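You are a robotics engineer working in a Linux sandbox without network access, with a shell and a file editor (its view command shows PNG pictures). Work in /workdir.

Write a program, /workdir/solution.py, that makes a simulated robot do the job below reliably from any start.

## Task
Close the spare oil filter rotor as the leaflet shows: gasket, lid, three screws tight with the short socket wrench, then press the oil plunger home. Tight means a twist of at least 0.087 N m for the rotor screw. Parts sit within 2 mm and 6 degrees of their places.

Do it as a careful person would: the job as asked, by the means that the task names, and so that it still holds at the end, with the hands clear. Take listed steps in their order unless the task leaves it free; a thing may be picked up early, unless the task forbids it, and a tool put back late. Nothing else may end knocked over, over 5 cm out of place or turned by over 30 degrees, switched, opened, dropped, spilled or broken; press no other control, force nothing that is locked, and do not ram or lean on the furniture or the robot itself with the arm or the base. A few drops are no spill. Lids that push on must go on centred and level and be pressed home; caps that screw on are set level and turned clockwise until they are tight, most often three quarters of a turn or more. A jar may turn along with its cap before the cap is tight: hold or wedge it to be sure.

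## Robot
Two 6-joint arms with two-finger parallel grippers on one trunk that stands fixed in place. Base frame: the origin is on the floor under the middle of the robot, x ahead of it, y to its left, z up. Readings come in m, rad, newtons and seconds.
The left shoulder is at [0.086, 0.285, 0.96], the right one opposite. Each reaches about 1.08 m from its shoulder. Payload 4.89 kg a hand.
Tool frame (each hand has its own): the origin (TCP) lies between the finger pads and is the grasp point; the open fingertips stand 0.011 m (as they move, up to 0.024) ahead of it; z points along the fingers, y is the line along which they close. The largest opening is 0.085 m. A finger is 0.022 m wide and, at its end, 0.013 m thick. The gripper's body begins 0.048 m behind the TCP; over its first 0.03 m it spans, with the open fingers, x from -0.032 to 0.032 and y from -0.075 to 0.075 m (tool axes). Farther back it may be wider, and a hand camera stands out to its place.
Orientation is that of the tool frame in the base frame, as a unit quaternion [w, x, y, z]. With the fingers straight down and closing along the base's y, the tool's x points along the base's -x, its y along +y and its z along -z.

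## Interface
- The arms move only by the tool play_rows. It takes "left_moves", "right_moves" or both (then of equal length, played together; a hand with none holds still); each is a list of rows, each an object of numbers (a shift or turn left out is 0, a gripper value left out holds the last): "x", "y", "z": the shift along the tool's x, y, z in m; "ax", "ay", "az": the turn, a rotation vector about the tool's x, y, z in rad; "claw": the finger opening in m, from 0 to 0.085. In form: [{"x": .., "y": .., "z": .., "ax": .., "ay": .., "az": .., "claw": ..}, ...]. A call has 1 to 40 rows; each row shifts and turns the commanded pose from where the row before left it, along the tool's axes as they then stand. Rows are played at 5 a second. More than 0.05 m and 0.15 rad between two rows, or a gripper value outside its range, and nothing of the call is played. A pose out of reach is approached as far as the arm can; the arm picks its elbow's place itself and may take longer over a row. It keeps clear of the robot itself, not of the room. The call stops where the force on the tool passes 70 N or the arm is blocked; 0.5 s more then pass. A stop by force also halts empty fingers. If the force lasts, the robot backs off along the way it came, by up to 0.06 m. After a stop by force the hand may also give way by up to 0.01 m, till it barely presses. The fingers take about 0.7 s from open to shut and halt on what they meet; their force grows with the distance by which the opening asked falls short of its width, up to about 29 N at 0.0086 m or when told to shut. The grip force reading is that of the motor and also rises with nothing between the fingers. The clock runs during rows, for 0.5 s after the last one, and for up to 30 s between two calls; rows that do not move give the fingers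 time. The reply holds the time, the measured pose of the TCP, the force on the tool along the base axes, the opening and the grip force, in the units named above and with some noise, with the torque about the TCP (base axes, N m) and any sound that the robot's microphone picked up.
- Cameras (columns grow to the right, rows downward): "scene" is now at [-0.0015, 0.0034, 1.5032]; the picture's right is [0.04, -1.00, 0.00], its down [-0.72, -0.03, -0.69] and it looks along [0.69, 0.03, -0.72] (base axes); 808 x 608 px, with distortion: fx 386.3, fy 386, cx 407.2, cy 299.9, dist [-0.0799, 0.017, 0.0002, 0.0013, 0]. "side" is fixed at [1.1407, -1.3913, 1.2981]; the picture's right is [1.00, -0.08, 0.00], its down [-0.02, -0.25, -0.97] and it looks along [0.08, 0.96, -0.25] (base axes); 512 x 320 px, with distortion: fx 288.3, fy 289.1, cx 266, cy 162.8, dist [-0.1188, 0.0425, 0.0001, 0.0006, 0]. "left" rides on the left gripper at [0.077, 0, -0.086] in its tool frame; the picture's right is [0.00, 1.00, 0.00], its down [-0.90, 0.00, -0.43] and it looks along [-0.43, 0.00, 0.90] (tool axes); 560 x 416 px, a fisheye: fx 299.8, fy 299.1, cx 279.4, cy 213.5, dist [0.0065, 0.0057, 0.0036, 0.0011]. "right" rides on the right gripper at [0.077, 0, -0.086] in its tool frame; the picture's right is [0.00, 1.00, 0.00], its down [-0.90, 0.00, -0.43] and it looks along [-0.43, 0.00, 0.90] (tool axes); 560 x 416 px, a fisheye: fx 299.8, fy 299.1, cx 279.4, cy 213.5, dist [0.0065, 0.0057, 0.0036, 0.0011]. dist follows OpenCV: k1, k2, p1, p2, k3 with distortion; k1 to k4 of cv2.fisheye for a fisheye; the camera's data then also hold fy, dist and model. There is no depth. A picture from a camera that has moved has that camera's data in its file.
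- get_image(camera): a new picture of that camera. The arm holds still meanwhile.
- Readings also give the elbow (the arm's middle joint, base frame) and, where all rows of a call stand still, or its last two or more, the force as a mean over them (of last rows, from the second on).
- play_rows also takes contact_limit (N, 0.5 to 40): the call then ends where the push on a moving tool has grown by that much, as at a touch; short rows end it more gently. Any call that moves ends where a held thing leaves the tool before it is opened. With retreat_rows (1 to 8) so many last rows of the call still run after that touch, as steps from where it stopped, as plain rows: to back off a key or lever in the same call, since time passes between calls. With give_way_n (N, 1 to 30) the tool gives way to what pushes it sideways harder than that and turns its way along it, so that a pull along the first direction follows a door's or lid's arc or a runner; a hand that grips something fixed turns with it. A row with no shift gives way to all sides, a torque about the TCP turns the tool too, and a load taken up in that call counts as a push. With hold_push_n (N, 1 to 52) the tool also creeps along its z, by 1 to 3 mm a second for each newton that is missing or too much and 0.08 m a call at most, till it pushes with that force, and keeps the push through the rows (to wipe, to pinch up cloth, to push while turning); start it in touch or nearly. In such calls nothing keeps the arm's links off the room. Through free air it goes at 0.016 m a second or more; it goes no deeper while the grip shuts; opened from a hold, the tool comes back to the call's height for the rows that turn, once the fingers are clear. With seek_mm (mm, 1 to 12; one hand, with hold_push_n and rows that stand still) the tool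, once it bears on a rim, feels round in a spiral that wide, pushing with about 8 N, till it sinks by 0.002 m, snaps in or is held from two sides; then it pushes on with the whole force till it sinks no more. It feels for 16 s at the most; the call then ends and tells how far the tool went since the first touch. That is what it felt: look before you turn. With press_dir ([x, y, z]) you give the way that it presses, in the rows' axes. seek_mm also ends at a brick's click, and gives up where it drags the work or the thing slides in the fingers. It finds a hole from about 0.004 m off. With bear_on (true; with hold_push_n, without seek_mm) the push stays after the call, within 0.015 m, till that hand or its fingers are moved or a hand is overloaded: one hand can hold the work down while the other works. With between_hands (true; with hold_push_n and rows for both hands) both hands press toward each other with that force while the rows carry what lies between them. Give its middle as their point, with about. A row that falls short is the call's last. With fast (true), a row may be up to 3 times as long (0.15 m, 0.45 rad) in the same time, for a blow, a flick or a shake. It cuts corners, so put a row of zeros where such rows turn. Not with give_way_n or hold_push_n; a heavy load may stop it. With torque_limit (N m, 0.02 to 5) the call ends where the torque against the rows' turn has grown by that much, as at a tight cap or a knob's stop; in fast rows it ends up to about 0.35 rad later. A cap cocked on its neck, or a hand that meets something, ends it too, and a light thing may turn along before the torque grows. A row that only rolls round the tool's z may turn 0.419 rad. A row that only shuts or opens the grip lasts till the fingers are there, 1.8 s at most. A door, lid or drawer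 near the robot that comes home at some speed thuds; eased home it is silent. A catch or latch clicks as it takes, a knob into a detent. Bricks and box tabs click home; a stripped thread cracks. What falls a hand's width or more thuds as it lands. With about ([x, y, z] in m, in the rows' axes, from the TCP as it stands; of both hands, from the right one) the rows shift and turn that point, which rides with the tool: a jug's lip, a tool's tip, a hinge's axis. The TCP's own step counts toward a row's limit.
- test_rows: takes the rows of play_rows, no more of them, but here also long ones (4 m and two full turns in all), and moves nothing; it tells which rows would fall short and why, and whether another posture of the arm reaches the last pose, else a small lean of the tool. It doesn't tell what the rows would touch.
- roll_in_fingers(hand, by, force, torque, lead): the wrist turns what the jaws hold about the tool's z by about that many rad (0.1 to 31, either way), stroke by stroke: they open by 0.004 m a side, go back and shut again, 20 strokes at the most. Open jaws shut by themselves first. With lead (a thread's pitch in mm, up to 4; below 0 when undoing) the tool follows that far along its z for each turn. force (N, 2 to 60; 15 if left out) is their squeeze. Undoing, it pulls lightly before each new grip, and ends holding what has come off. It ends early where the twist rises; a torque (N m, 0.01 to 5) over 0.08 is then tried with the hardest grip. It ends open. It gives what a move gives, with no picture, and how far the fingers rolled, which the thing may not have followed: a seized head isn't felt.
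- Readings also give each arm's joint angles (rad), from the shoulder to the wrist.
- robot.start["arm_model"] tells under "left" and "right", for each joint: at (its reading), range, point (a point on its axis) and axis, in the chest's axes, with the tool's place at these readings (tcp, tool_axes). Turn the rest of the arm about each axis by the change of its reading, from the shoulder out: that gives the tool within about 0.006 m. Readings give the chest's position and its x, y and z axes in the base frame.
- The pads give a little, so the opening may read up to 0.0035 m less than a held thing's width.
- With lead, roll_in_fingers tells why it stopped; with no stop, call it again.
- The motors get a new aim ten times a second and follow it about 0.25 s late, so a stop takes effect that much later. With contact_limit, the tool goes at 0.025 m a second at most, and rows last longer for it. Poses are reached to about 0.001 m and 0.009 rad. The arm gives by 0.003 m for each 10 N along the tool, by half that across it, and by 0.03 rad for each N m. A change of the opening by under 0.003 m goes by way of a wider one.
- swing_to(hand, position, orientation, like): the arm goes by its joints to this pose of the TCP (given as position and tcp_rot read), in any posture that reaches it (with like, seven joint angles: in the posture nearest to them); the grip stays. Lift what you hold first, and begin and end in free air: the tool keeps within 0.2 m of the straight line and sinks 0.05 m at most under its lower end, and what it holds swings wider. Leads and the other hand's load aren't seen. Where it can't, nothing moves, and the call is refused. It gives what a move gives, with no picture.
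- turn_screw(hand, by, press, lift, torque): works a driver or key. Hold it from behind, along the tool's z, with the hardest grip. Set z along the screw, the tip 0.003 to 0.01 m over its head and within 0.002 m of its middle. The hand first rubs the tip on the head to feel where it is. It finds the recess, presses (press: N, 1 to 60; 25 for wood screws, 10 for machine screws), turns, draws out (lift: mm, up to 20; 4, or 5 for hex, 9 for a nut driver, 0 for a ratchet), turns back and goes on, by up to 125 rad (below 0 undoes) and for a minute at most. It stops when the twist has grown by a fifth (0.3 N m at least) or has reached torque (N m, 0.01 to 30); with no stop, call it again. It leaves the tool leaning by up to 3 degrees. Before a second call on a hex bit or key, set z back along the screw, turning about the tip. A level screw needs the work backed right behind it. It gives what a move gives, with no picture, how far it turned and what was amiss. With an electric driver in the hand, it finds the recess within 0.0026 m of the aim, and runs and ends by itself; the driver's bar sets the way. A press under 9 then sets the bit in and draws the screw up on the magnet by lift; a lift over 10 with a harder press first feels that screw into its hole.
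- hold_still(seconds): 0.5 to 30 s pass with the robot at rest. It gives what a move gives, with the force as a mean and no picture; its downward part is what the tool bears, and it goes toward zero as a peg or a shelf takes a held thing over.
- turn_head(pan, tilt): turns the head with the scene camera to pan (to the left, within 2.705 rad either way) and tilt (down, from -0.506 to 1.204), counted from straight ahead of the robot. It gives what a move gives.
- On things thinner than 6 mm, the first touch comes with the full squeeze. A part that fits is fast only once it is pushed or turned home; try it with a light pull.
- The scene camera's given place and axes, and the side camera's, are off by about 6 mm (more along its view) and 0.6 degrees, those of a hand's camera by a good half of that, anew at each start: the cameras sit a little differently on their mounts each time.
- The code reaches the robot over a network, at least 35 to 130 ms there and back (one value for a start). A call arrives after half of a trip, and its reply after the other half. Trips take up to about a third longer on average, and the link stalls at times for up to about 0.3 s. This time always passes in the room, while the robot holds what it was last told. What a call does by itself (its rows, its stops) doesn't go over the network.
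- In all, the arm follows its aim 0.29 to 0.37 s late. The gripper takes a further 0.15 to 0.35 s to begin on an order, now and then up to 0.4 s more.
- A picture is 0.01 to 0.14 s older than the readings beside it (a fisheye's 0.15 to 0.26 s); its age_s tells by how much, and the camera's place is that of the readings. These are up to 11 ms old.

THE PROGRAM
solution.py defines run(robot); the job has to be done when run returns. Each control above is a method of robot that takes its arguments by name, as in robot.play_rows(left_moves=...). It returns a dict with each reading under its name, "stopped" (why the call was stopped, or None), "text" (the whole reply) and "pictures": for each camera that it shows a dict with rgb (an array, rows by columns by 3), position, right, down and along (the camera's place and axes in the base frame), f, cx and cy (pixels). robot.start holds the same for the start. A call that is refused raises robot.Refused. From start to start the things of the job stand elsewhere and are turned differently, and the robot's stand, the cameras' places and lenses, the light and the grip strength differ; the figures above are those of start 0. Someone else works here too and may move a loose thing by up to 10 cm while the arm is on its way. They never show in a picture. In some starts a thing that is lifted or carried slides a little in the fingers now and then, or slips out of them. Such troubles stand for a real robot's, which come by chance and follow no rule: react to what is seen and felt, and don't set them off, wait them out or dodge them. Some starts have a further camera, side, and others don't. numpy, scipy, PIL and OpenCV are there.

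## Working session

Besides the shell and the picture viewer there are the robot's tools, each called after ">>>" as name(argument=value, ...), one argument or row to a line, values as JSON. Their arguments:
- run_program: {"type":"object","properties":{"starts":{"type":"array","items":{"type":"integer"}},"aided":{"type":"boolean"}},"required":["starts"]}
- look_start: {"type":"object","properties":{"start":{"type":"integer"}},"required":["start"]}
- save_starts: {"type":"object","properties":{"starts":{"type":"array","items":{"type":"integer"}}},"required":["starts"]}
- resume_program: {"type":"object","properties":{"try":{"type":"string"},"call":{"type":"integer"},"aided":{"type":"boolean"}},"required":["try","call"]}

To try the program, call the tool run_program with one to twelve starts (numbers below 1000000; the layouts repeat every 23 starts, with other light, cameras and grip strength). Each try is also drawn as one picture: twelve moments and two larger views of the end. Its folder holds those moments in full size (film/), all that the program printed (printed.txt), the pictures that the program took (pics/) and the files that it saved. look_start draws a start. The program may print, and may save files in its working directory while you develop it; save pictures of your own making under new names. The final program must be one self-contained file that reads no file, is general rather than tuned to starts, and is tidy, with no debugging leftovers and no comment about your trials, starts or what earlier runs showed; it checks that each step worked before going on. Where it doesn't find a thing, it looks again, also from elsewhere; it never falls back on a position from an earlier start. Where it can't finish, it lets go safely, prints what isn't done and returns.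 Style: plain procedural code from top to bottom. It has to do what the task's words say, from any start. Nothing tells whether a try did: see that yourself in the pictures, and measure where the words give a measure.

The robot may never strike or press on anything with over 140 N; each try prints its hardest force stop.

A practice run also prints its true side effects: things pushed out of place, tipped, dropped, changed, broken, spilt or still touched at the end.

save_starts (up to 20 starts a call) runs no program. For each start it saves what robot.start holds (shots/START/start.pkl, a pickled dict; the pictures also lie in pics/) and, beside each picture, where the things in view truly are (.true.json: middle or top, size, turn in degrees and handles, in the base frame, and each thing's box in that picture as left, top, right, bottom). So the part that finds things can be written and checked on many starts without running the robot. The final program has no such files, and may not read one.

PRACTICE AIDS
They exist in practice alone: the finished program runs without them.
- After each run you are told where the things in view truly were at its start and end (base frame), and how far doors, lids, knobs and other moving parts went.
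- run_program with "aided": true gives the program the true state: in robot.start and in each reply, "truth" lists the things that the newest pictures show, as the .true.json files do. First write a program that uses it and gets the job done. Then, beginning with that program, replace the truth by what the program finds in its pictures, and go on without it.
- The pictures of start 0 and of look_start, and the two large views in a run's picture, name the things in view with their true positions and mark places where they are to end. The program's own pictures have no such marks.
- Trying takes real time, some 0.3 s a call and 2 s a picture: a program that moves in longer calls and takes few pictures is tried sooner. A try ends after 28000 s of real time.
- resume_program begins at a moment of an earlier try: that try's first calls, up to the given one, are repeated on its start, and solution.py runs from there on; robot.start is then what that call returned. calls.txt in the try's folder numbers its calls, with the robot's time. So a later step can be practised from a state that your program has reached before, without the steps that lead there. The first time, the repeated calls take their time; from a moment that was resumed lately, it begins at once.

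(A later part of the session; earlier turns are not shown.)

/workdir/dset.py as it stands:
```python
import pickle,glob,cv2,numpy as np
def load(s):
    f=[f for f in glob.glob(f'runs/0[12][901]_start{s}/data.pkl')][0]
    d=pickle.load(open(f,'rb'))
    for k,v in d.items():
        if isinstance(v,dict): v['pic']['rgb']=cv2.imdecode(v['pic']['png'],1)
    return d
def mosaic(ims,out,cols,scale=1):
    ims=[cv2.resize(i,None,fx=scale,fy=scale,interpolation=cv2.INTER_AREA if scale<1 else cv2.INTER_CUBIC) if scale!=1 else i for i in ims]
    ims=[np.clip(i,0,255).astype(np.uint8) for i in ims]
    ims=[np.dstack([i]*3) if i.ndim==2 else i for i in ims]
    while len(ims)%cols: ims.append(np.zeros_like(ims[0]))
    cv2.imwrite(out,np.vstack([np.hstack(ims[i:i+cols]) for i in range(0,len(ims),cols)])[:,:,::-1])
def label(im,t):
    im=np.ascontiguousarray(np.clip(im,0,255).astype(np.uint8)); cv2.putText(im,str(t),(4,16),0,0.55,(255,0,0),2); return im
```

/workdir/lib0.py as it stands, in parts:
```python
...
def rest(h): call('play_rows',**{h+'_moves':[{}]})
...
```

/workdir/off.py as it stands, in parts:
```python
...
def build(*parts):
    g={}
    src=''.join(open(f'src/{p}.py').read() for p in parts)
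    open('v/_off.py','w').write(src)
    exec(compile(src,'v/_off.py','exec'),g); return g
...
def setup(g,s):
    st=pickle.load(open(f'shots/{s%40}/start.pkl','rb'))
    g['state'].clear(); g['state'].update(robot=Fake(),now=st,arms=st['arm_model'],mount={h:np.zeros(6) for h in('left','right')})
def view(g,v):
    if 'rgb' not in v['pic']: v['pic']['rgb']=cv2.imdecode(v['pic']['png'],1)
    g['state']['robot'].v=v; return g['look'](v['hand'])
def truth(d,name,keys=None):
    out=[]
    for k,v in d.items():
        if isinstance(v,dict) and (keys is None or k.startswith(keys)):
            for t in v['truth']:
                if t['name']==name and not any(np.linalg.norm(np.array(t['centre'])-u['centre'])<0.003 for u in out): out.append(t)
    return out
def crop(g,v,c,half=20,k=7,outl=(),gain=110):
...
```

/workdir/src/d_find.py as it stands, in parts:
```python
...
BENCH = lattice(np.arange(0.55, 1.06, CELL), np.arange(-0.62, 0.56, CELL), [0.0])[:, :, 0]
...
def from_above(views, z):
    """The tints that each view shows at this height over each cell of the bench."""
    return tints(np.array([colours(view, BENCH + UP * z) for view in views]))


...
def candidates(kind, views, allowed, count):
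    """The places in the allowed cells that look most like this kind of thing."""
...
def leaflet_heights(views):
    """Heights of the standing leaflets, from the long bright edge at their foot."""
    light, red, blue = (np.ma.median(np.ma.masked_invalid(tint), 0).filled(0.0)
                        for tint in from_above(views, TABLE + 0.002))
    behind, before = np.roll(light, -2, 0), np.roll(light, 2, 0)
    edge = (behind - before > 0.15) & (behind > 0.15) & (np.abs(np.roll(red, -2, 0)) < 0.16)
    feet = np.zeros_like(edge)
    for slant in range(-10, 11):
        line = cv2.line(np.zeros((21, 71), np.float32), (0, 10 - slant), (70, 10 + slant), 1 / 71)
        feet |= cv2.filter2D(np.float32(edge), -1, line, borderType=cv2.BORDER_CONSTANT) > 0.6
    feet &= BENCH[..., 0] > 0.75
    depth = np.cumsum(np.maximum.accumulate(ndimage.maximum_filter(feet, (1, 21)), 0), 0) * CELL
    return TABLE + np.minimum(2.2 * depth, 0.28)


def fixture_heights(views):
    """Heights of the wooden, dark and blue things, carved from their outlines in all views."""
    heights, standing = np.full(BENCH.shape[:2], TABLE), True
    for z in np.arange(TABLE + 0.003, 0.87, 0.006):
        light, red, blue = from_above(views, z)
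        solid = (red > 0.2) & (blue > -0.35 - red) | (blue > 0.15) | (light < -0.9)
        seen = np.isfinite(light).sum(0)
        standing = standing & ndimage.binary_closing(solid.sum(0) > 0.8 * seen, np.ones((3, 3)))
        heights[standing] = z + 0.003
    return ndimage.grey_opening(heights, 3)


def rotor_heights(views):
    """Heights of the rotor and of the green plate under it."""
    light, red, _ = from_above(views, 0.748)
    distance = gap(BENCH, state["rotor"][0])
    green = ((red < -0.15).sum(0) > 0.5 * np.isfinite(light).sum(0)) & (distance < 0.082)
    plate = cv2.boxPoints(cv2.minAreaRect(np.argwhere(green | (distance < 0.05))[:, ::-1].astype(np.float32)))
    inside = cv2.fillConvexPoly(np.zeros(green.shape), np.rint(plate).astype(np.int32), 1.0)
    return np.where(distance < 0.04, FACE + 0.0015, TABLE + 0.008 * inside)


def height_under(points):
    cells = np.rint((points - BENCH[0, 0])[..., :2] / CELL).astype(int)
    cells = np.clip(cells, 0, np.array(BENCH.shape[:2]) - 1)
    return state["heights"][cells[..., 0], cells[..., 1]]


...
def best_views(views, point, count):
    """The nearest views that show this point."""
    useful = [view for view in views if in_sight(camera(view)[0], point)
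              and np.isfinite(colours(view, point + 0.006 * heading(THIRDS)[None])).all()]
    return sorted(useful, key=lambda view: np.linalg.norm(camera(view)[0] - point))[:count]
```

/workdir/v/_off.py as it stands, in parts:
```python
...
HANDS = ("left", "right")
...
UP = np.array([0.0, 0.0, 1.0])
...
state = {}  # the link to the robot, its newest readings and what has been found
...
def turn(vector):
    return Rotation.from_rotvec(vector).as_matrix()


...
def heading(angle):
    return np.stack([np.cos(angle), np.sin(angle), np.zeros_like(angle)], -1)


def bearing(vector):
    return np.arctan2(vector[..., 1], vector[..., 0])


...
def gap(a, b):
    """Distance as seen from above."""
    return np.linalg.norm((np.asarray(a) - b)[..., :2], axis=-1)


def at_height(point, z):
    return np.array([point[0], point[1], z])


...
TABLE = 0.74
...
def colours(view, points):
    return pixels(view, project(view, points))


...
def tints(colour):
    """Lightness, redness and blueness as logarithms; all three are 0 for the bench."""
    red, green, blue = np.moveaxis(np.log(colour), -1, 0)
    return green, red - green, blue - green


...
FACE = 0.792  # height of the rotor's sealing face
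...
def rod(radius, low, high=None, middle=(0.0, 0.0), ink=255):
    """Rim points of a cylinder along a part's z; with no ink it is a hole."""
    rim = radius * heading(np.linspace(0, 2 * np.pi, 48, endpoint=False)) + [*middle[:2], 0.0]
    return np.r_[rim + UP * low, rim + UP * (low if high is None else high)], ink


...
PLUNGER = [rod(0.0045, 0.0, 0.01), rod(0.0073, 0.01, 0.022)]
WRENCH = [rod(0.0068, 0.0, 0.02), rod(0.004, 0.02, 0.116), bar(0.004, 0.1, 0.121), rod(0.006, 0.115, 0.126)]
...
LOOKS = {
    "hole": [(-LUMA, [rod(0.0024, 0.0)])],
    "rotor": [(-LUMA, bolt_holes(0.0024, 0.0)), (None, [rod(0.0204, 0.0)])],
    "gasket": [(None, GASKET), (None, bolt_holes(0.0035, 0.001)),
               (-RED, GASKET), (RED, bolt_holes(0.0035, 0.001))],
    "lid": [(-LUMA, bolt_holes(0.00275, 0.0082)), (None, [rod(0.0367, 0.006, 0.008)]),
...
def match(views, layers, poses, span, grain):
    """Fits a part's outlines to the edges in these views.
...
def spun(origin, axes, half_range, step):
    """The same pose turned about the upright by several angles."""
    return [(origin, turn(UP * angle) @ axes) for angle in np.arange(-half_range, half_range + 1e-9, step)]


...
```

View /workdir/v/a.png

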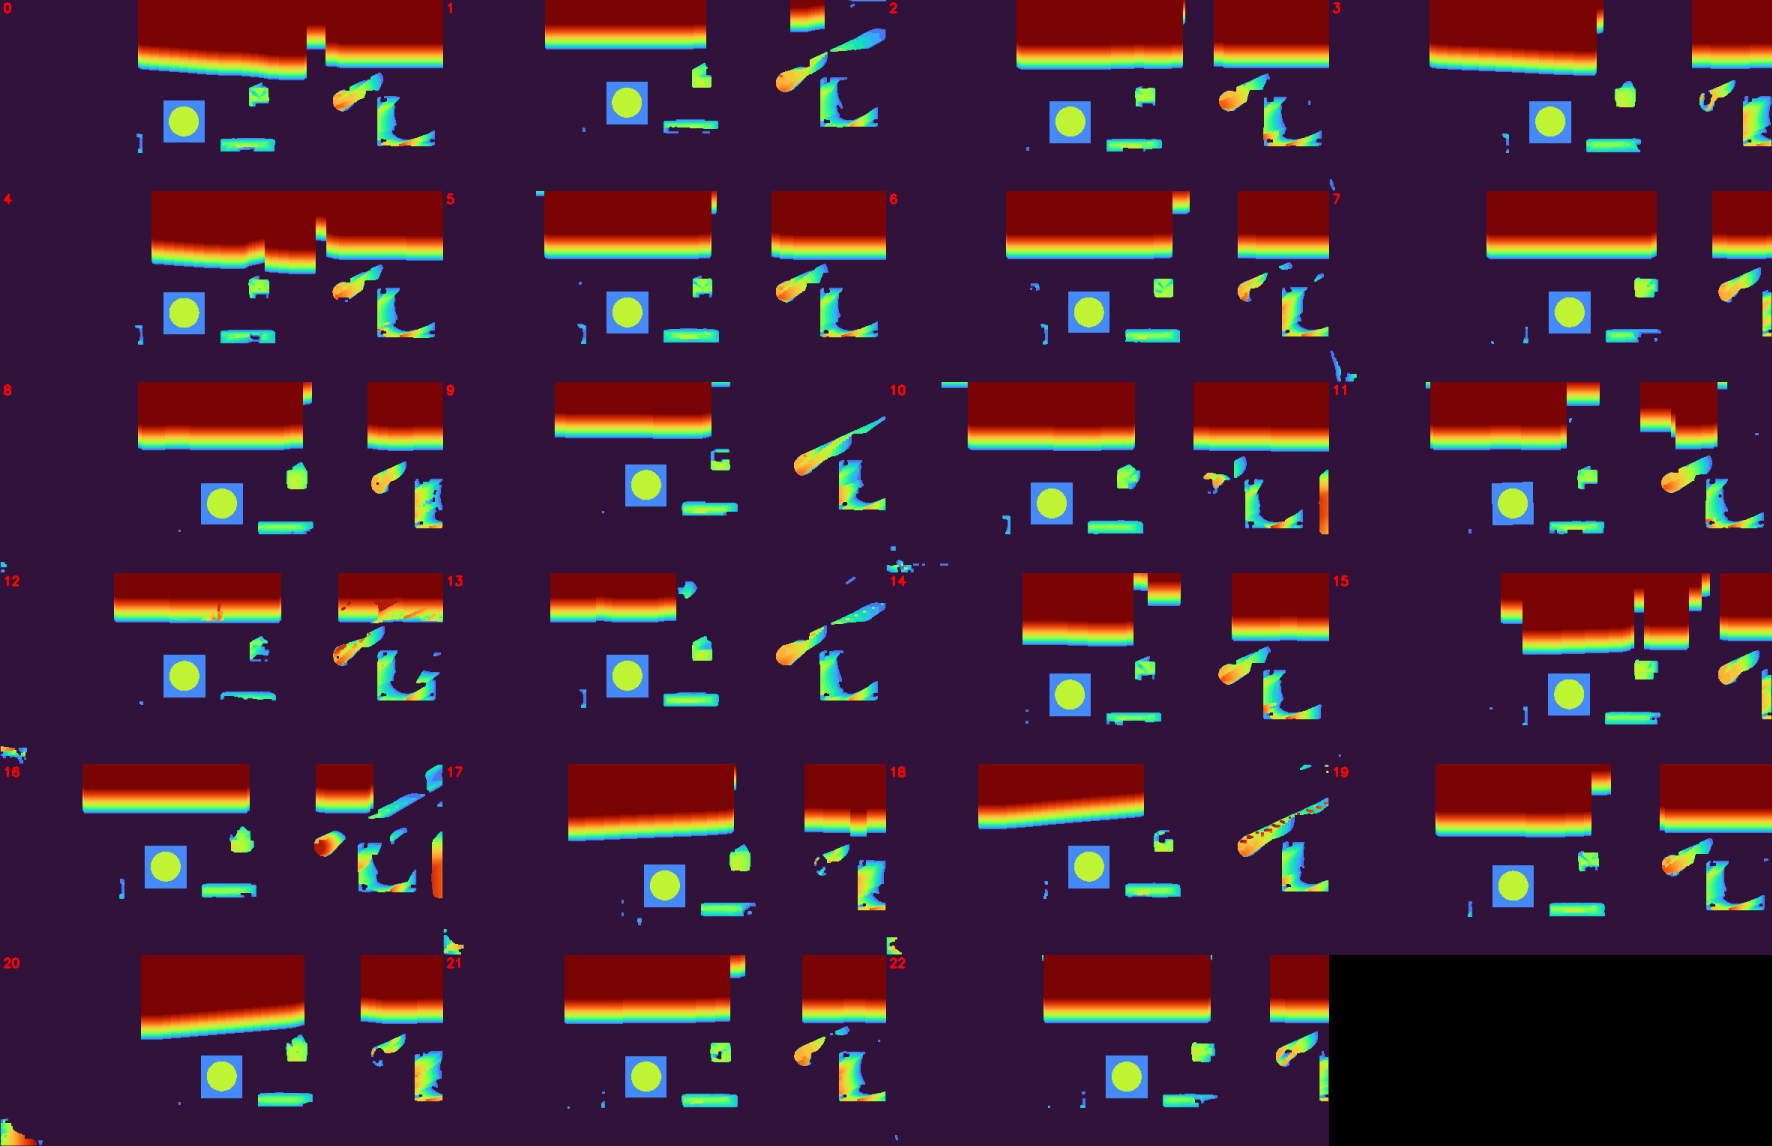

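```bash
cd /workdir && python - <<'E'
s=open('src/d_find.py').read()
i=s.index('    light, red, blue = (np.ma'); j=s.index('    feet = np.zeros_like')
s=s[:i]+'''    light, red, _ = from_above(views, TABLE + 0.002)
    behind, before = np.roll(light, -2, 1), np.roll(light, 2, 1)
    rising = (behind - before > 0.15) & (behind > 0.12) & (np.abs(np.roll(red, -2, 1)) < 0.16)
    edge = rising.sum(0) >= np.clip(np.isfinite(light).sum(0) / 2, 1, 2)
'''+s[j:]
s=s.replace("solid = (red > 0.2) & (blue > -0.35 - red) | (blue > 0.15) | (light < -0.9)","solid = (red > 0.19) | (blue > 0.15) | (light < -0.9) | (light > 0.3) & (blue < -0.1)")
s=s.replace("solid.sum(0) > 0.8 * seen","solid.sum(0) > 0.75 * seen")
s+='''

# ---------------------------------------------------------------- the loose parts

# The true solids, and the tilts in degrees at which each kind may come to rest.
SOLIDS = {
    "gasket": [rod(0.037, 0.0, 0.0015)],
    "lid": [rod(0.0197, 0.0, 0.005), rod(0.0367, 0.005, 0.008), rod(0.018, 0.008, 0.011),
            rod(0.0102, 0.011, 0.0235)],
    "screw": [rod(0.0025, 0.0, 0.0085), rod(0.0052, 0.0085, 0.0102), rod(0.0042, 0.0102, 0.0157)],
    "plunger": PLUNGER,
    "wrench": WRENCH,
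}


def resting(kind, place, level, tilt, direction):
    """The pose of a part that rests on this level with its middle over this place."""
    axes = turn(UP * direction) @ turn([0.0, np.radians(tilt), 0.0])
    points = np.vstack([rim for rim, _ in SOLIDS[kind]]) @ axes.T
    return at_height(place - (points.min(0) + points.max(0)) / 2, level - points[:, 2].min()), axes


def middle(part):
    points = np.vstack([rim for rim, _ in SOLIDS[part["kind"]]]) @ part["axes"].T
    return part["origin"] + (points.min(0) + points.max(0)) / 2


def levels_at(place, radius):
    """The heights on which a part may rest at this place."""
    ground = height_under(place + radius * np.r_[heading(np.arange(8) * np.pi / 4), [[0.0] * 3]])
    return [TABLE] + [level for level in (0.748, 0.762) if ground.max() > level - 0.003]


def locate_small(kind, views, place, span):
    """Pose of a screw or the plunger, standing or not."""
    levels = levels_at(place, 0.005)
    around = np.arange(16) * np.pi / 8
    upright = [resting(kind, place, level, 0, 0.0) for level in levels]
    tilts = (101,) if kind == "screw" else (15, 30, 90)
    others = [resting(kind, place, level, tilt, way) for level in levels for tilt in tilts for way in around]
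    name = "screw outline" if kind == "screw" else kind
    a = match(views, LOOKS[name], upright, span, 0.0004)
    b = match(views, LOOKS[name], others, span, 0.0004)
    c = match(views, LOOKS[kind], upright, span, 0.0004)
    return a, b, c
'''
open('src/d_find.py','w').write(s)
E
cat > t11.py <<'E'
from off import *
np.set_printoptions(precision=2,suppress=True,linewidth=200)
g=build('a_core','b_cam','c_match','d_find'); globals().update({k:v for k,v in g.items() if not k.startswith('__')})
M=pickle.load(open('v/mounts.pkl','rb')); ims=[]; H={}
for s in range(int(sys.argv[1]),23,2):
    d=dset.load(s); setup(g,s); t=time.time()
    state['mount'],o,A=M[s]; state['rotor']=(o,A); off=o-d['rotor']
    S=[view(g,d[f'sur{i}']) for i in range(8)]
    V=[view(g,d[f'{h}{i}']) for h in HANDS for i in range(5)]
    leaf=leaflet_heights(S); fx=fixture_heights(S+V[::5])
    fx[gap(BENCH,np.array(truth(d,'rotor lid','sur')[0]['centre']))<0.042]=TABLE; fx[gap(BENCH,o)<0.06]=TABLE
    state['heights']=hh=np.maximum.reduce([leaf,fx,rotor_heights(S)]); H[s]=hh
    out=[s]
    for kind,name in (('plunger','oil plunger'),('screw','rotor screw')):
        ok=hh<TABLE+0.01
        for n in('rotor lid','rotor gasket'): ok&=gap(BENCH,np.array(truth(d,n,'sur')[0]['centre']))>0.039
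        C=candidates(kind,S+V,ok,30); out.append(kind); R=[]
        T=np.array([tt['centre'] for tt in truth(d,name,'sur')])+off
        for i,c in enumerate(C):
            vs=best_views(S+V,at_height(c,0.755),4)
            if len(vs)<2: continue
            f,_,sc=match(vs,LOOKS[kind],[resting(kind,c,l,0,0.0) for l in levels_at(c,0.005)],0.004,0.0004)
            R.append((sc,i,len(vs),gap(T,f).min()*1e3,f))
        R.sort(key=lambda r:-r[0])
        out+=[f'{r[0]:.2f}#{r[1]}v{r[2]}/{r[3]:.1f}'+(str(r[4]) if r[3]>4 else '') for r in R[:len(T)+1]]
    print(*out,round(time.time()-t))
pickle.dump(H,open(f'v/heights{sys.argv[1]}.pkl','wb'))
E
(OMP_NUM_THREADS=1 python t11.py 0 > v/o0 & OMP_NUM_THREADS=1 python t11.py 1 > v/o1; wait); sort -n v/o0 v/o1; python - <<'E'
from off import *
H={**pickle.load(open('v/heights0.pkl','rb')),**pickle.load(open('v/heights1.pkl','rb'))}; pickle.dump(H,open('v/heights.pkl','wb'))
mosaic([label(cv2.applyColorMap(np.clip((H[s]-0.74)**0.6*800,0,255).astype(np.uint8),cv2.COLORMAP_TURBO)[::-1,::-1,::-1],s) for s in range(23)],'v/a.png',4,0.7)
E
```

```text
0 plunger 0.65#0v4/0.6 0.28#6v2/452.4[ 0.79 -0.53  0.74] screw 0.60#1v4/0.3 0.58#0v4/0.4 0.56#8v4/0.6 0.41#7v4/65.2[0.69 0.03 0.74] 16
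1 plunger 0.62#1v4/0.7 0.22#0v4/140.5[ 0.87 -0.34  0.74] screw 0.63#1v4/0.5 0.58#2v4/166.6[ 0.85 -0.33  0.74] 0.58#0v4/0.2 0.58#3v4/0.5 18
2 plunger 0.68#1v4/0.4 0.24#11v2/460.3[ 0.79 -0.53  0.74] screw 0.62#1v4/0.4 0.60#5v4/0.3 0.52#0v4/0.7 0.43#20v4/192.8[ 0.79 -0.32  0.76] 15
3 plunger 0.52#1v4/0.5 0.22#12v2/432.3[ 0.78 -0.44  0.75] screw 0.57#0v4/0.6 0.53#1v4/0.2 0.52#6v4/0.5 0.44#16v4/242.9[ 0.8  -0.43  0.74] 16
4 plunger 0.72#0v4/0.1 0.21#5v2/412.1[ 0.87 -0.45  0.74] screw 0.68#0v4/0.6 0.59#4v4/0.6 0.59#1v4/0.3 0.42#6v4/60.0[0.69 0.03 0.74] 15
5 plunger 0.63#1v4/0.3 0.27#24v3/279.3[ 0.78 -0.34  0.74] screw 0.65#1v4/0.2 0.60#0v4/0.3 0.54#2v4/0.5 0.41#4v4/46.8[0.69 0.03 0.74] 18
6 plunger 0.45#1v4/3.8 0.26#0v3/409.9[ 0.82 -0.39  0.75] screw 0.64#1v4/0.4 0.58#3v4/0.3 0.56#0v4/0.4 0.50#5v3/314.0[ 0.77 -0.39  0.74] 15
7 plunger 0.65#22v3/0.8 0.22#0v4/176.5[ 0.82 -0.49  0.75] screw 0.60#0v4/0.5 0.57#13v4/0.3 0.55#5v4/0.7 0.43#7v4/18.1[ 0.69 -0.12  0.74] 16
8 plunger 0.62#2v4/1.0 0.25#1v4/336.3[ 0.82 -0.45  0.74] screw 0.69#0v4/0.4 0.68#1v4/0.9 0.62#9v3/0.3 0.44#2v4/147.4[ 0.77 -0.44  0.74] 17
9 plunger 0.66#1v4/0.6 0.28#0v3/277.2[ 0.87 -0.39  0.74] screw 0.64#1v4/0.4 0.60#0v4/0.6 0.58#2v4/0.6 0.50#7v3/342.9[ 0.82 -0.39  0.74] 18
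10 plunger 0.67#0v4/0.8 0.21#3v2/440.9[ 0.87 -0.39  0.74] screw 0.56#0v4/0.6 0.52#12v4/0.5 0.47#6v4/1.1 0.42#1v4/100.5[0.69 0.08 0.74] 16
11 plunger 0.61#1v4/0.8 0.23#17v2/492.3[ 0.79 -0.52  0.74] screw 0.61#1v4/0.1 0.57#2v4/0.6 0.57#0v4/0.4 0.42#16v4/177.4[ 0.79 -0.32  0.76] 17
12 plunger 0.52#1v4/0.0 0.25#15v2/536.0[ 0.84 -0.52  0.74] screw 0.60#3v4/0.1 0.56#4v4/0.8 0.53#0v4/0.4 0.43#2v4/114.6[0.74 0.03 0.74] 18
13 plunger 0.72#0v4/0.2 0.25#1v4/270.0[ 0.87 -0.34  0.75] screw 0.63#1v4/0.8 0.61#2v4/0.4 0.58#0v4/0.2 0.38#3v4/392.4[ 0.84 -0.33  0.76] 16
14 plunger 0.66#3v4/0.1 0.22#28v4/382.4[ 0.88 -0.32  0.74] screw 0.64#2v4/0.4 0.63#0v4/0.6 0.53#1v4/0.5 0.43#8v4/219.3[ 0.8  -0.33  0.74] 16
15 plunger 0.74#3v3/0.6 0.26#1v3/219.3[ 0.83 -0.5   0.74] screw 0.64#0v4/0.7 0.62#1v4/0.6 0.59#2v4/0.4 0.42#8v4/255.3[ 0.77 -0.49  0.74] 17
16 plunger 0.62#0v4/0.1 0.18#3v3/591.8[ 0.93 -0.41  0.74] screw 0.61#2v4/1.4 0.47#4v4/1.1 0.46#1v4/0.5 0.36#15v4/174.4[ 0.85 -0.28  0.74] 19
17 plunger 0.64#2v4/0.1 0.22#15v4/411.0[ 0.88 -0.42  0.74] screw 0.65#0v4/0.5 0.61#1v4/0.3 0.60#11v4/0.5 0.47#4v4/204.3[ 0.77 -0.44  0.75] 18
18 plunger 0.54#7v4/0.8 0.28#0v3/492.6[ 0.87 -0.39  0.74] screw 0.62#1v4/0.5 0.61#2v4/0.4 0.61#16v4/0.6 0.48#5v3/209.0[ 0.85 -0.38  0.74] 18
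19 plunger 0.56#1v4/0.6 0.31#2v3/477.0[ 0.79 -0.36  0.74] screw 0.62#1v4/0.6 0.61#0v4/0.4 0.52#4v4/0.8 0.45#26v4/216.4[ 0.81 -0.34  0.74] 18
20 plunger 0.61#2v4/0.8 0.22#11v4/273.1[ 0.79 -0.45  0.74] screw 0.62#5v4/0.5 0.56#2v4/0.7 0.53#1v4/0.5 0.45#0v4/77.7[0.69 0.01 0.74] 18
21 plunger 0.71#0v4/0.2 0.26#1v3/301.2[ 0.82 -0.39  0.75] screw 0.64#0v4/0.6 0.56#1v4/0.8 0.50#22v3/126.8[ 0.8  -0.38  0.74] 0.48#3v3/119.6[ 0.79 -0.37  0.76] 18
22 plunger 0.70#2v3/0.5 0.23#0v4/212.5[ 0.82 -0.49  0.74] screw 0.64#0v4/0.4 0.60#1v4/0.6 0.52#11v4/0.4 0.42#4v4/107.2[ 0.8  -0.48  0.74] 17
```

View /workdir/v/a.png

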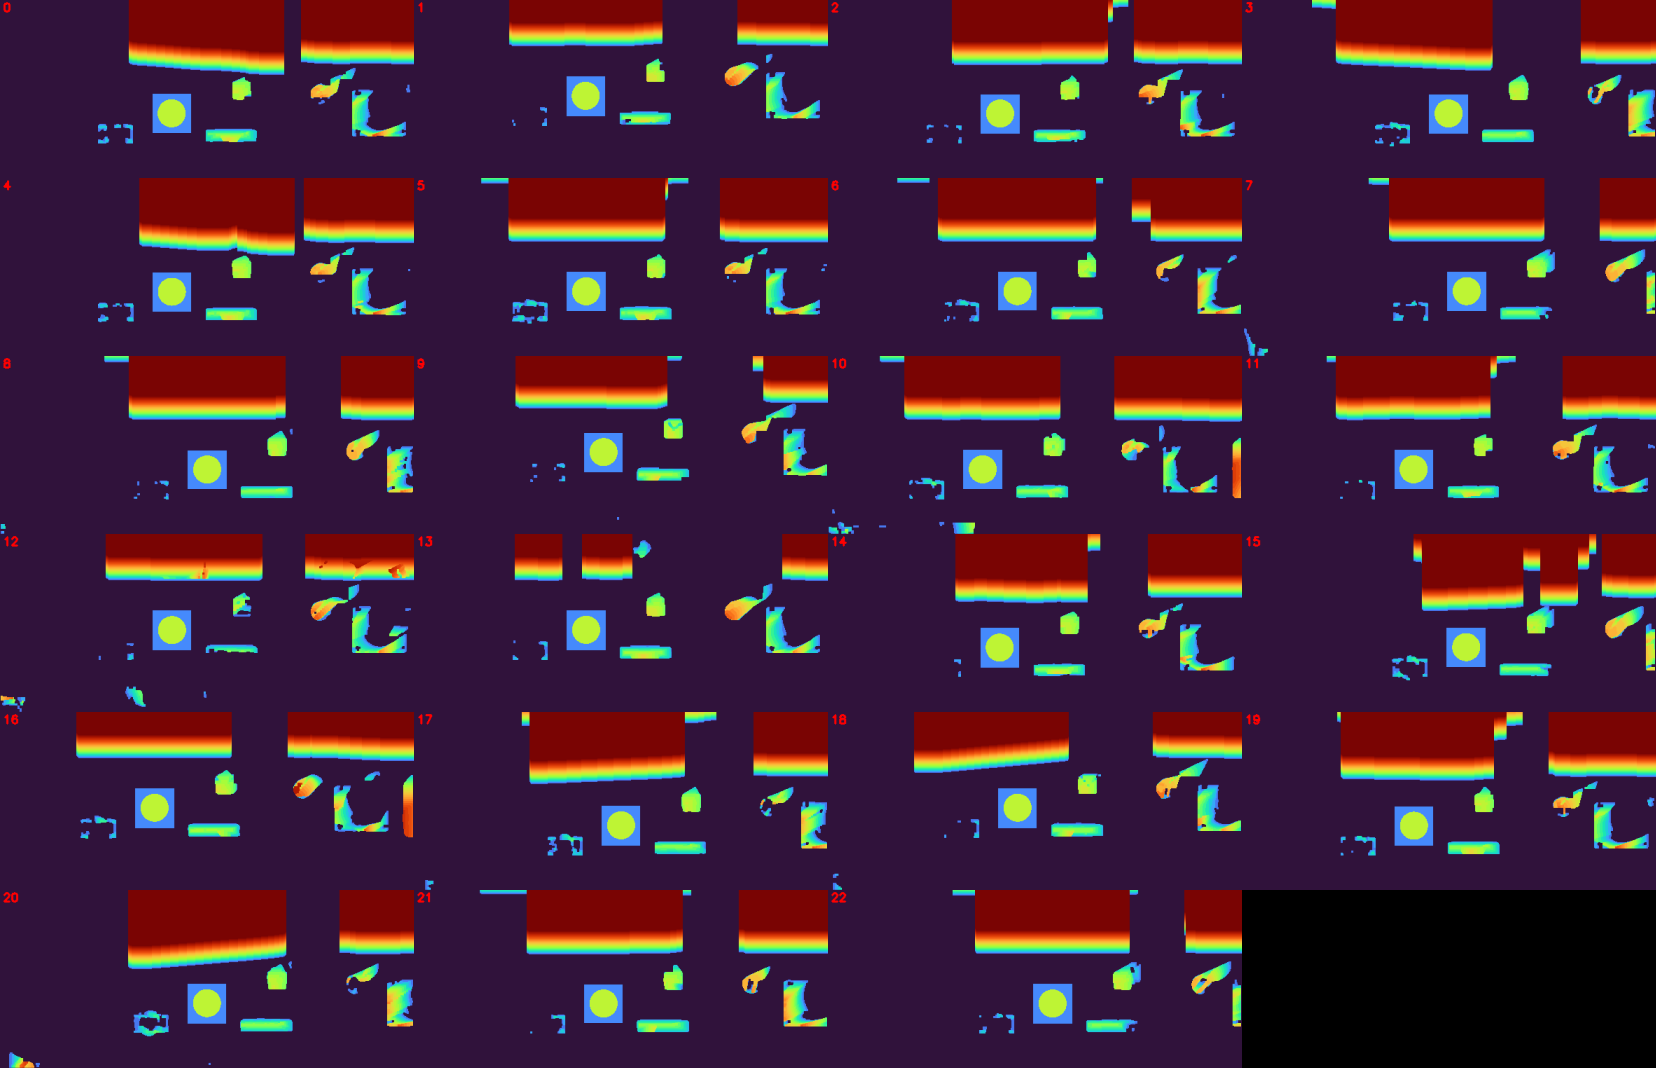

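```bash
cd /workdir && python - <<'E'
s=open('src/d_find.py').read()
s=s.replace("    return TABLE + np.minimum(2.2 * depth, 0.28)","    return TABLE + np.minimum(2.2 * ndimage.grey_closing(depth, (1, 161)), 0.28)")
s=s.replace("(light < -0.9)","(light < -0.7)").replace("grey_opening(heights, 3)","grey_opening(heights, 6)")
s=s.replace('''    return np.where(distance < 0.04, FACE + 0.0015, TABLE + 0.008 * inside)''','''    for corner in plate.mean(0) + 0.8 * (plate - plate.mean(0)):
        cv2.circle(inside, np.rint(corner).astype(int), 3, 1.5, -1)
    return np.where(distance < 0.04, FACE + 0.0015, TABLE + 0.008 * inside)''')
s=s.replace('"""Heights of the rotor and of the green plate under it."""','"""Heights of the rotor, of the green plate under it and of that plate\'s bolts."""')
open('src/d_find.py','w').write(s)
s=open('t11.py').read()
s=s.replace("R.append((sc,i,len(vs),gap(T,f).min()*1e3,f))","R.append((sc,i,np.nanmedian([tints(colours(v,f+0.009*UP+0.01*heading(np.arange(12)*np.pi/6)[None]))[0] for v in vs]),gap(T,f).min()*1e3,f))").replace("v{r[2]}","L{r[2]:.1f}")
s=s.replace("(('plunger','oil plunger'),('screw','rotor screw'))","(('screw','rotor screw'),)")
open('t11.py','w').write(s)
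E
(OMP_NUM_THREADS=1 python t11.py 0 > v/o0 & OMP_NUM_THREADS=1 python t11.py 1 > v/o1; wait); sort -n v/o0 v/o1; python - <<'E'
from off import *
H={**pickle.load(open('v/heights0.pkl','rb')),**pickle.load(open('v/heights1.pkl','rb'))}; pickle.dump(H,open('v/heights.pkl','wb'))
mosaic([label(cv2.applyColorMap(np.clip((H[s]-0.74)**0.6*800,0,255).astype(np.uint8),cv2.COLORMAP_TURBO)[::-1,::-1,::-1],s) for s in range(23)],'v/a.png',4,0.6)
E
```

```text
0 screw 0.60#1L0.1/0.3 0.58#0L-0.0/0.4 0.56#6L-0.2/0.6 0.41#15L0.1/65.2[0.69 0.03 0.74] 10
1 screw 0.63#1L-0.0/0.5 0.58#0L-0.1/0.2 0.58#2L-0.0/0.5 0.50#4L-1.5/165.9[ 0.85 -0.33  0.74] 10
2 screw 0.62#1L-0.0/0.4 0.60#4L-0.2/0.3 0.52#0L-0.1/0.7 0.43#18L-2.0/192.8[ 0.79 -0.32  0.76] 11
3 screw 0.57#0L0.1/0.6 0.53#1L0.1/0.2 0.52#3L-0.5/0.5 0.42#7L-1.0/262.9[ 0.77 -0.44  0.74] 10
4 screw 0.68#0L0.1/0.6 0.59#3L-0.0/0.6 0.59#1L-0.0/0.3 0.38#6L-1.8/222.6[ 0.79 -0.33  0.74] 11
5 screw 0.65#1L-0.0/0.2 0.60#0L0.1/0.3 0.54#2L-0.0/0.5 0.41#14L0.1/46.8[0.69 0.03 0.74] 10
6 screw 0.64#2L0.1/0.4 0.58#3L0.0/0.3 0.56#1L-0.0/0.4 0.43#4L-1.8/299.6[ 0.8  -0.38  0.76] 10
7 screw 0.60#0L0.0/0.5 0.57#10L-0.0/0.3 0.55#3L-0.1/0.7 0.42#20L0.0/18.1[ 0.69 -0.12  0.74] 10
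8 screw 0.69#0L0.1/0.4 0.68#1L-0.1/0.9 0.62#8L-0.0/0.3 0.44#2L-1.1/147.4[ 0.77 -0.44  0.74] 10
9 screw 0.64#1L-0.1/0.4 0.60#0L-0.1/0.6 0.58#2L-0.1/0.6 0.50#4L-1.3/342.9[ 0.82 -0.39  0.74] 10
10 screw 0.56#0L0.0/0.6 0.52#8L-0.4/0.5 0.47#3L-0.5/1.1 0.42#21L0.1/100.5[0.69 0.08 0.74] 10
11 screw 0.61#1L-0.1/0.1 0.57#2L-0.1/0.6 0.57#0L-0.1/0.4 0.42#11L-2.1/177.4[ 0.79 -0.32  0.76] 10
12 screw 0.60#1L0.2/0.1 0.56#2L-0.2/0.8 0.53#0L-0.0/0.4 0.42#19L0.3/114.6[0.74 0.03 0.74] 10
13 screw 0.63#1L-0.0/0.8 0.61#2L-0.2/0.4 0.58#0L-0.1/0.2 0.39#7L-2.3/392.0[ 0.84 -0.33  0.76] 10
14 screw 0.64#2L0.1/0.4 0.63#0L-0.0/0.6 0.53#1L-0.1/0.5 0.44#9L-1.8/220.3[ 0.8  -0.33  0.74] 10
15 screw 0.64#0L0.0/0.7 0.62#1L-0.1/0.6 0.59#2L-0.2/0.4 0.42#7L-1.4/255.3[ 0.77 -0.49  0.74] 10
16 screw 0.61#1L-0.0/1.4 0.47#2L-0.1/1.1 0.46#0L-0.1/0.5 0.38#5L0.1/128.5[0.71 0.24 0.74] 10
17 screw 0.65#0L-0.1/0.5 0.61#1L0.1/0.3 0.60#9L-0.2/0.5 0.46#15L-1.4/229.6[ 0.81 -0.45  0.74] 10
18 screw 0.65#1L-0.1/0.7 0.62#0L-0.0/0.5 0.61#14L-0.5/0.6 0.46#6L-2.1/197.7[ 0.84 -0.38  0.76] 10
19 screw 0.62#1L-0.1/0.6 0.61#0L0.1/0.4 0.52#2L-0.0/0.8 0.41#8L-1.8/202.0[ 0.79 -0.33  0.74] 9
20 screw 0.62#3L0.1/0.5 0.56#1L-0.1/0.7 0.53#0L0.0/0.5 0.44#6L-1.0/89.6[ 0.77 -0.44  0.74] 10
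21 screw 0.64#0L0.1/0.6 0.56#1L-0.0/0.8 0.48#2L-2.4/119.6[ 0.79 -0.37  0.76] 0.40#17L0.1/54.1[ 0.69 -0.02  0.74] 10
22 screw 0.64#0L0.0/0.4 0.60#1L0.1/0.6 0.52#8L0.1/0.4 0.39#5L-1.4/103.3[ 0.8  -0.48  0.74] 9
```

View /workdir/v/a.png

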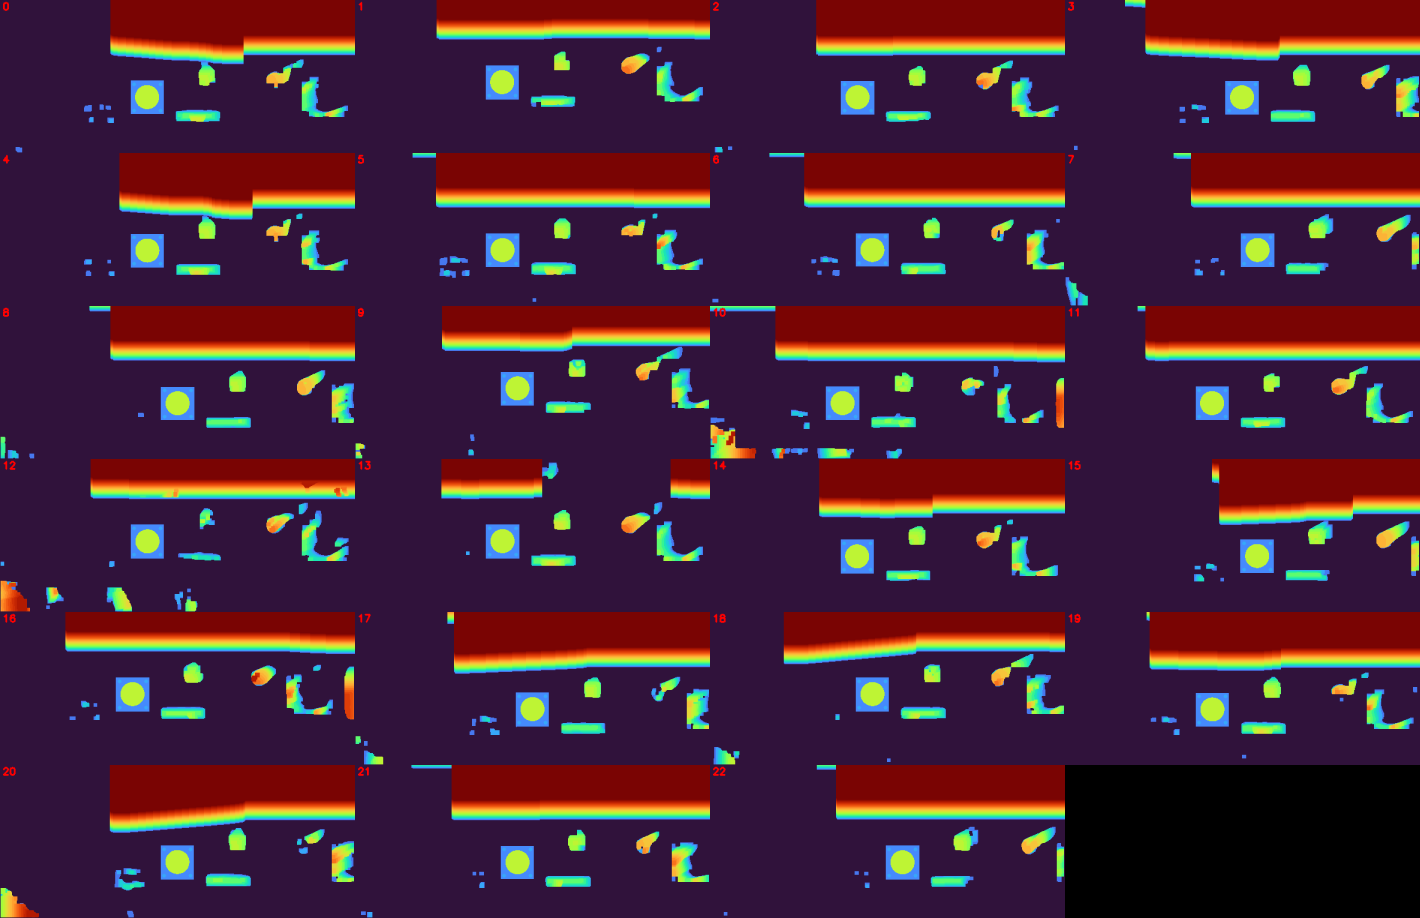

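```bash
cd /workdir && python - <<'E'
s=open('src/d_find.py').read()
s=s.replace("    return TABLE + np.minimum(2.2 * ndimage.grey_closing(depth, (1, 161)), 0.28)","""    depth = np.minimum(np.maximum.accumulate(depth, 1), np.maximum.accumulate(depth[:, ::-1], 1)[:, ::-1])
    return TABLE + np.minimum(2.2 * depth, 0.28)""")
s=s.replace("(light < -0.7)","(light < -0.9)").replace("grey_opening(heights, 6)","grey_opening(heights, 4)")
open('src/d_find.py','w').write(s)
E
cat > t12.py <<'E'
from off import *
np.set_printoptions(precision=2,suppress=True,linewidth=200)
g=build('a_core','b_cam','c_match','d_find'); globals().update({k:v for k,v in g.items() if not k.startswith('__')})
M=pickle.load(open('v/mounts.pkl','rb')); H=pickle.load(open('v/heights.pkl','rb')); ims=[]
for s in range(23):
    d=dset.load(s); setup(g,s); t=time.time()
    state['mount'],o,A=M[s]; state['rotor']=(o,A); off=o-d['rotor']; state['heights']=H[s]
    c=at_height(truth(d,'short socket wrench')[0]['centre'],0.744)+off
    W=[view(g,d[f'wr{i}']) for i in range(3)]
    V=[view(g,v) for k,v in d.items() if k.startswith(('sur','left','right'))]
    out=[s]
    vs=best_views(V,c+0.121*UP,4)
    f,a,sc=match(vs,LOOKS['wrench'],spun(c+[0.01,0.005,0],np.eye(3),np.pi/2,0.1),0.022,0.001)
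    out+=[len(vs),(f-c)[:2]*1e3,round(np.degrees(bearing(a[:,0]))),round(sc,2),'|']
    for vs in (W[:1],W[1:2],W[2:],W):
        f,a,sc=match(vs,LOOKS['wrench'],spun(c,turn(UP*np.pi/2),0.03,0.01),0.003,0.0002)
        out+=[(f-c)[:2]*1e3,round(np.degrees(bearing(a[:,0])),1),round(sc,2)]
    print(*out,round(time.time()-t,1))
    if s in (0,3,9,11): ims+=[crop(g,v,c+0.09*UP,110,2,[(LOOKS['wrench'][:1],f,a,(255,0,0))],70) for v in W]
mosaic(ims,'v/a.png',3)
E
python t12.py
```

```text
0 3 [0.6  0.19] -84 0.27 | [-1.39  0.05] 90.0 0.23 [-1.48  2.98] 89.4 0.44 [-1.52  0.6 ] 90.0 0.34 [-1.49  0.21] 90.0 0.33 8.7
1 2 [ 2.93 -0.02] -84 0.3 | [-0.04 -0.09] 90.0 0.17 [-0.3   0.98] 89.4 0.41 [-1.39  1.37] 90.6 0.39 [-1.12  0.12] 90.6 0.3 7.5
2 3 [2.13 1.2 ] -90 0.26 | [-0.07  0.19] 89.4 0.17 [-0.91  2.99] 88.3 0.41 [-1.61  0.34] 90.0 0.39 [-1.54  0.14] 89.4 0.31 8.7
3 3 [-1.09  0.15] 88 0.23 | [-0.58 -0.43] 89.4 0.22 [-1.08  2.93] 89.4 0.51 [-1.55  0.36] 90.6 0.4 [-1.31 -0.19] 89.4 0.36 8.5
4 4 [0.93 0.26] -90 0.25 | [-0.22 -0.2 ] 88.9 0.19 [-1.14  0.82] 89.4 0.47 [-1.42  0.81] 90.0 0.38 [-1.28 -0.03] 90.0 0.33 10.0
5 3 [ 0.31 -0.12] -90 0.35 | [-2.14  0.04] 89.4 0.23 [-1.29  2.94] 90.0 0.43 [-1.52  0.75] 91.1 0.33 [-1.47  0.19] 90.6 0.31 8.7
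6 2 [1.07 1.42] -84 0.32 | [-1.82  0.39] 90.0 0.21 [-0.84  2.93] 89.4 0.49 [-0.36  2.63] 88.9 0.42 [-1.    0.36] 90.0 0.35 7.4
7 3 [-1.05  0.7 ] -90 0.27 | [-1.32  0.08] 90.0 0.21 [-0.31  2.97] 88.9 0.45 [-0.66  2.19] 88.9 0.38 [-0.58  0.24] 88.9 0.33 8.4
8 2 [-1.38  0.82] -90 0.26 | [1.04 0.13] 89.4 0.17 [-0.54  2.95] 90.0 0.42 [-0.14  2.57] 89.4 0.39 [-0.23  0.26] 89.4 0.3 7.1
9 1 [0.46 3.02] -84 0.36 | [-0.63 -0.33] 90.0 0.18 [-1.17  3.  ] 90.0 0.47 [-1.67  0.64] 90.6 0.36 [-1.27  0.24] 90.0 0.32 5.9
10 4 [-1.44  1.64] -90 0.27 | [-1.4 -0.9] 91.7 0.25 [-1.48  2.72] 90.0 0.51 [-1.54  0.12] 90.0 0.42 [-1.55 -0.66] 90.0 0.37 10.0
11 3 [1.66 0.4 ] -90 0.29 | [-0.5   0.32] 91.1 0.14 [-0.5   0.38] 90.0 0.46 [-0.95  1.36] 90.6 0.43 [-0.65  0.32] 90.0 0.34 9.0
12 2 [1.9  1.67] -84 0.33 | [-0.66 -0.11] 91.7 0.25 [-1.04  2.98] 90.0 0.41 [1.01 0.6 ] 90.0 0.37 [-1.15  0.08] 90.6 0.32 7.9
13 2 [-1.48  1.11] -90 0.31 | [0.12 0.21] 90.6 0.2 [-0.42  0.57] 90.0 0.47 [-1.28 -0.14] 90.6 0.41 [-0.36  0.2 ] 89.4 0.34 7.8
14 3 [1.2  0.25] -90 0.31 | [ 0.02 -0.32] 90.0 0.2 [-0.55  0.45] 90.0 0.39 [-1.01  0.08] 90.6 0.4 [-0.82 -0.13] 90.6 0.31 8.9
15 3 [0.61 0.05] -90 0.25 | [-1.65 -0.36] 90.0 0.21 [-0.61  0.58] 89.4 0.5 [0.2  2.77] 88.9 0.4 [-0.66 -0.18] 90.0 0.36 8.5
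16 4 [0.22 3.06] -84 0.25 | [-1.91  0.  ] 90.0 0.19 [-1.03  0.05] 89.4 0.49 [-0.4   1.65] 88.9 0.42 [-0.64  0.2 ] 88.9 0.35 10.2
17 3 [-2.   -0.84] -90 0.2 | [-0.83 -0.07] 91.7 0.19 [-0.91  2.92] 90.0 0.42 [-1.12  2.42] 90.6 0.35 [-1.18  0.02] 89.4 0.3 8.6
18 1 [1.31 2.23] -84 0.42 | [-0.43 -0.74] 90.0 0.18 [-0.84  2.94] 90.0 0.5 [-1.1   0.38] 90.0 0.41 [-0.91 -0.38] 90.0 0.35 5.9
19 3 [ 0.83 -0.6 ] -90 0.36 | [ 0.07 -0.34] 90.6 0.2 [-1.42  0.61] 90.0 0.48 [-1.67 -0.19] 90.6 0.4 [-1.48 -0.09] 90.0 0.35 8.9
20 2 [-2.    0.65] -90 0.28 | [-2.97 -0.29] 91.7 0.21 [-0.54  3.06] 88.9 0.39 [0.18 2.73] 90.0 0.35 [ 0.22 -0.02] 90.0 0.28 7.1
21 3 [ 0.32 -0.42] -90 0.27 | [-1.32 -0.  ] 91.1 0.19 [-0.89  0.22] 90.0 0.53 [-0.96  0.11] 90.0 0.43 [-0.91  0.11] 90.0 0.38 8.9
22 3 [-0.16  0.19] -90 0.3 | [-0.54 -0.85] 91.7 0.15 [-0.6   2.91] 89.4 0.48 [-0.72  0.28] 90.0 0.41 [-0.67 -0.4 ] 90.0 0.34 8.4
```

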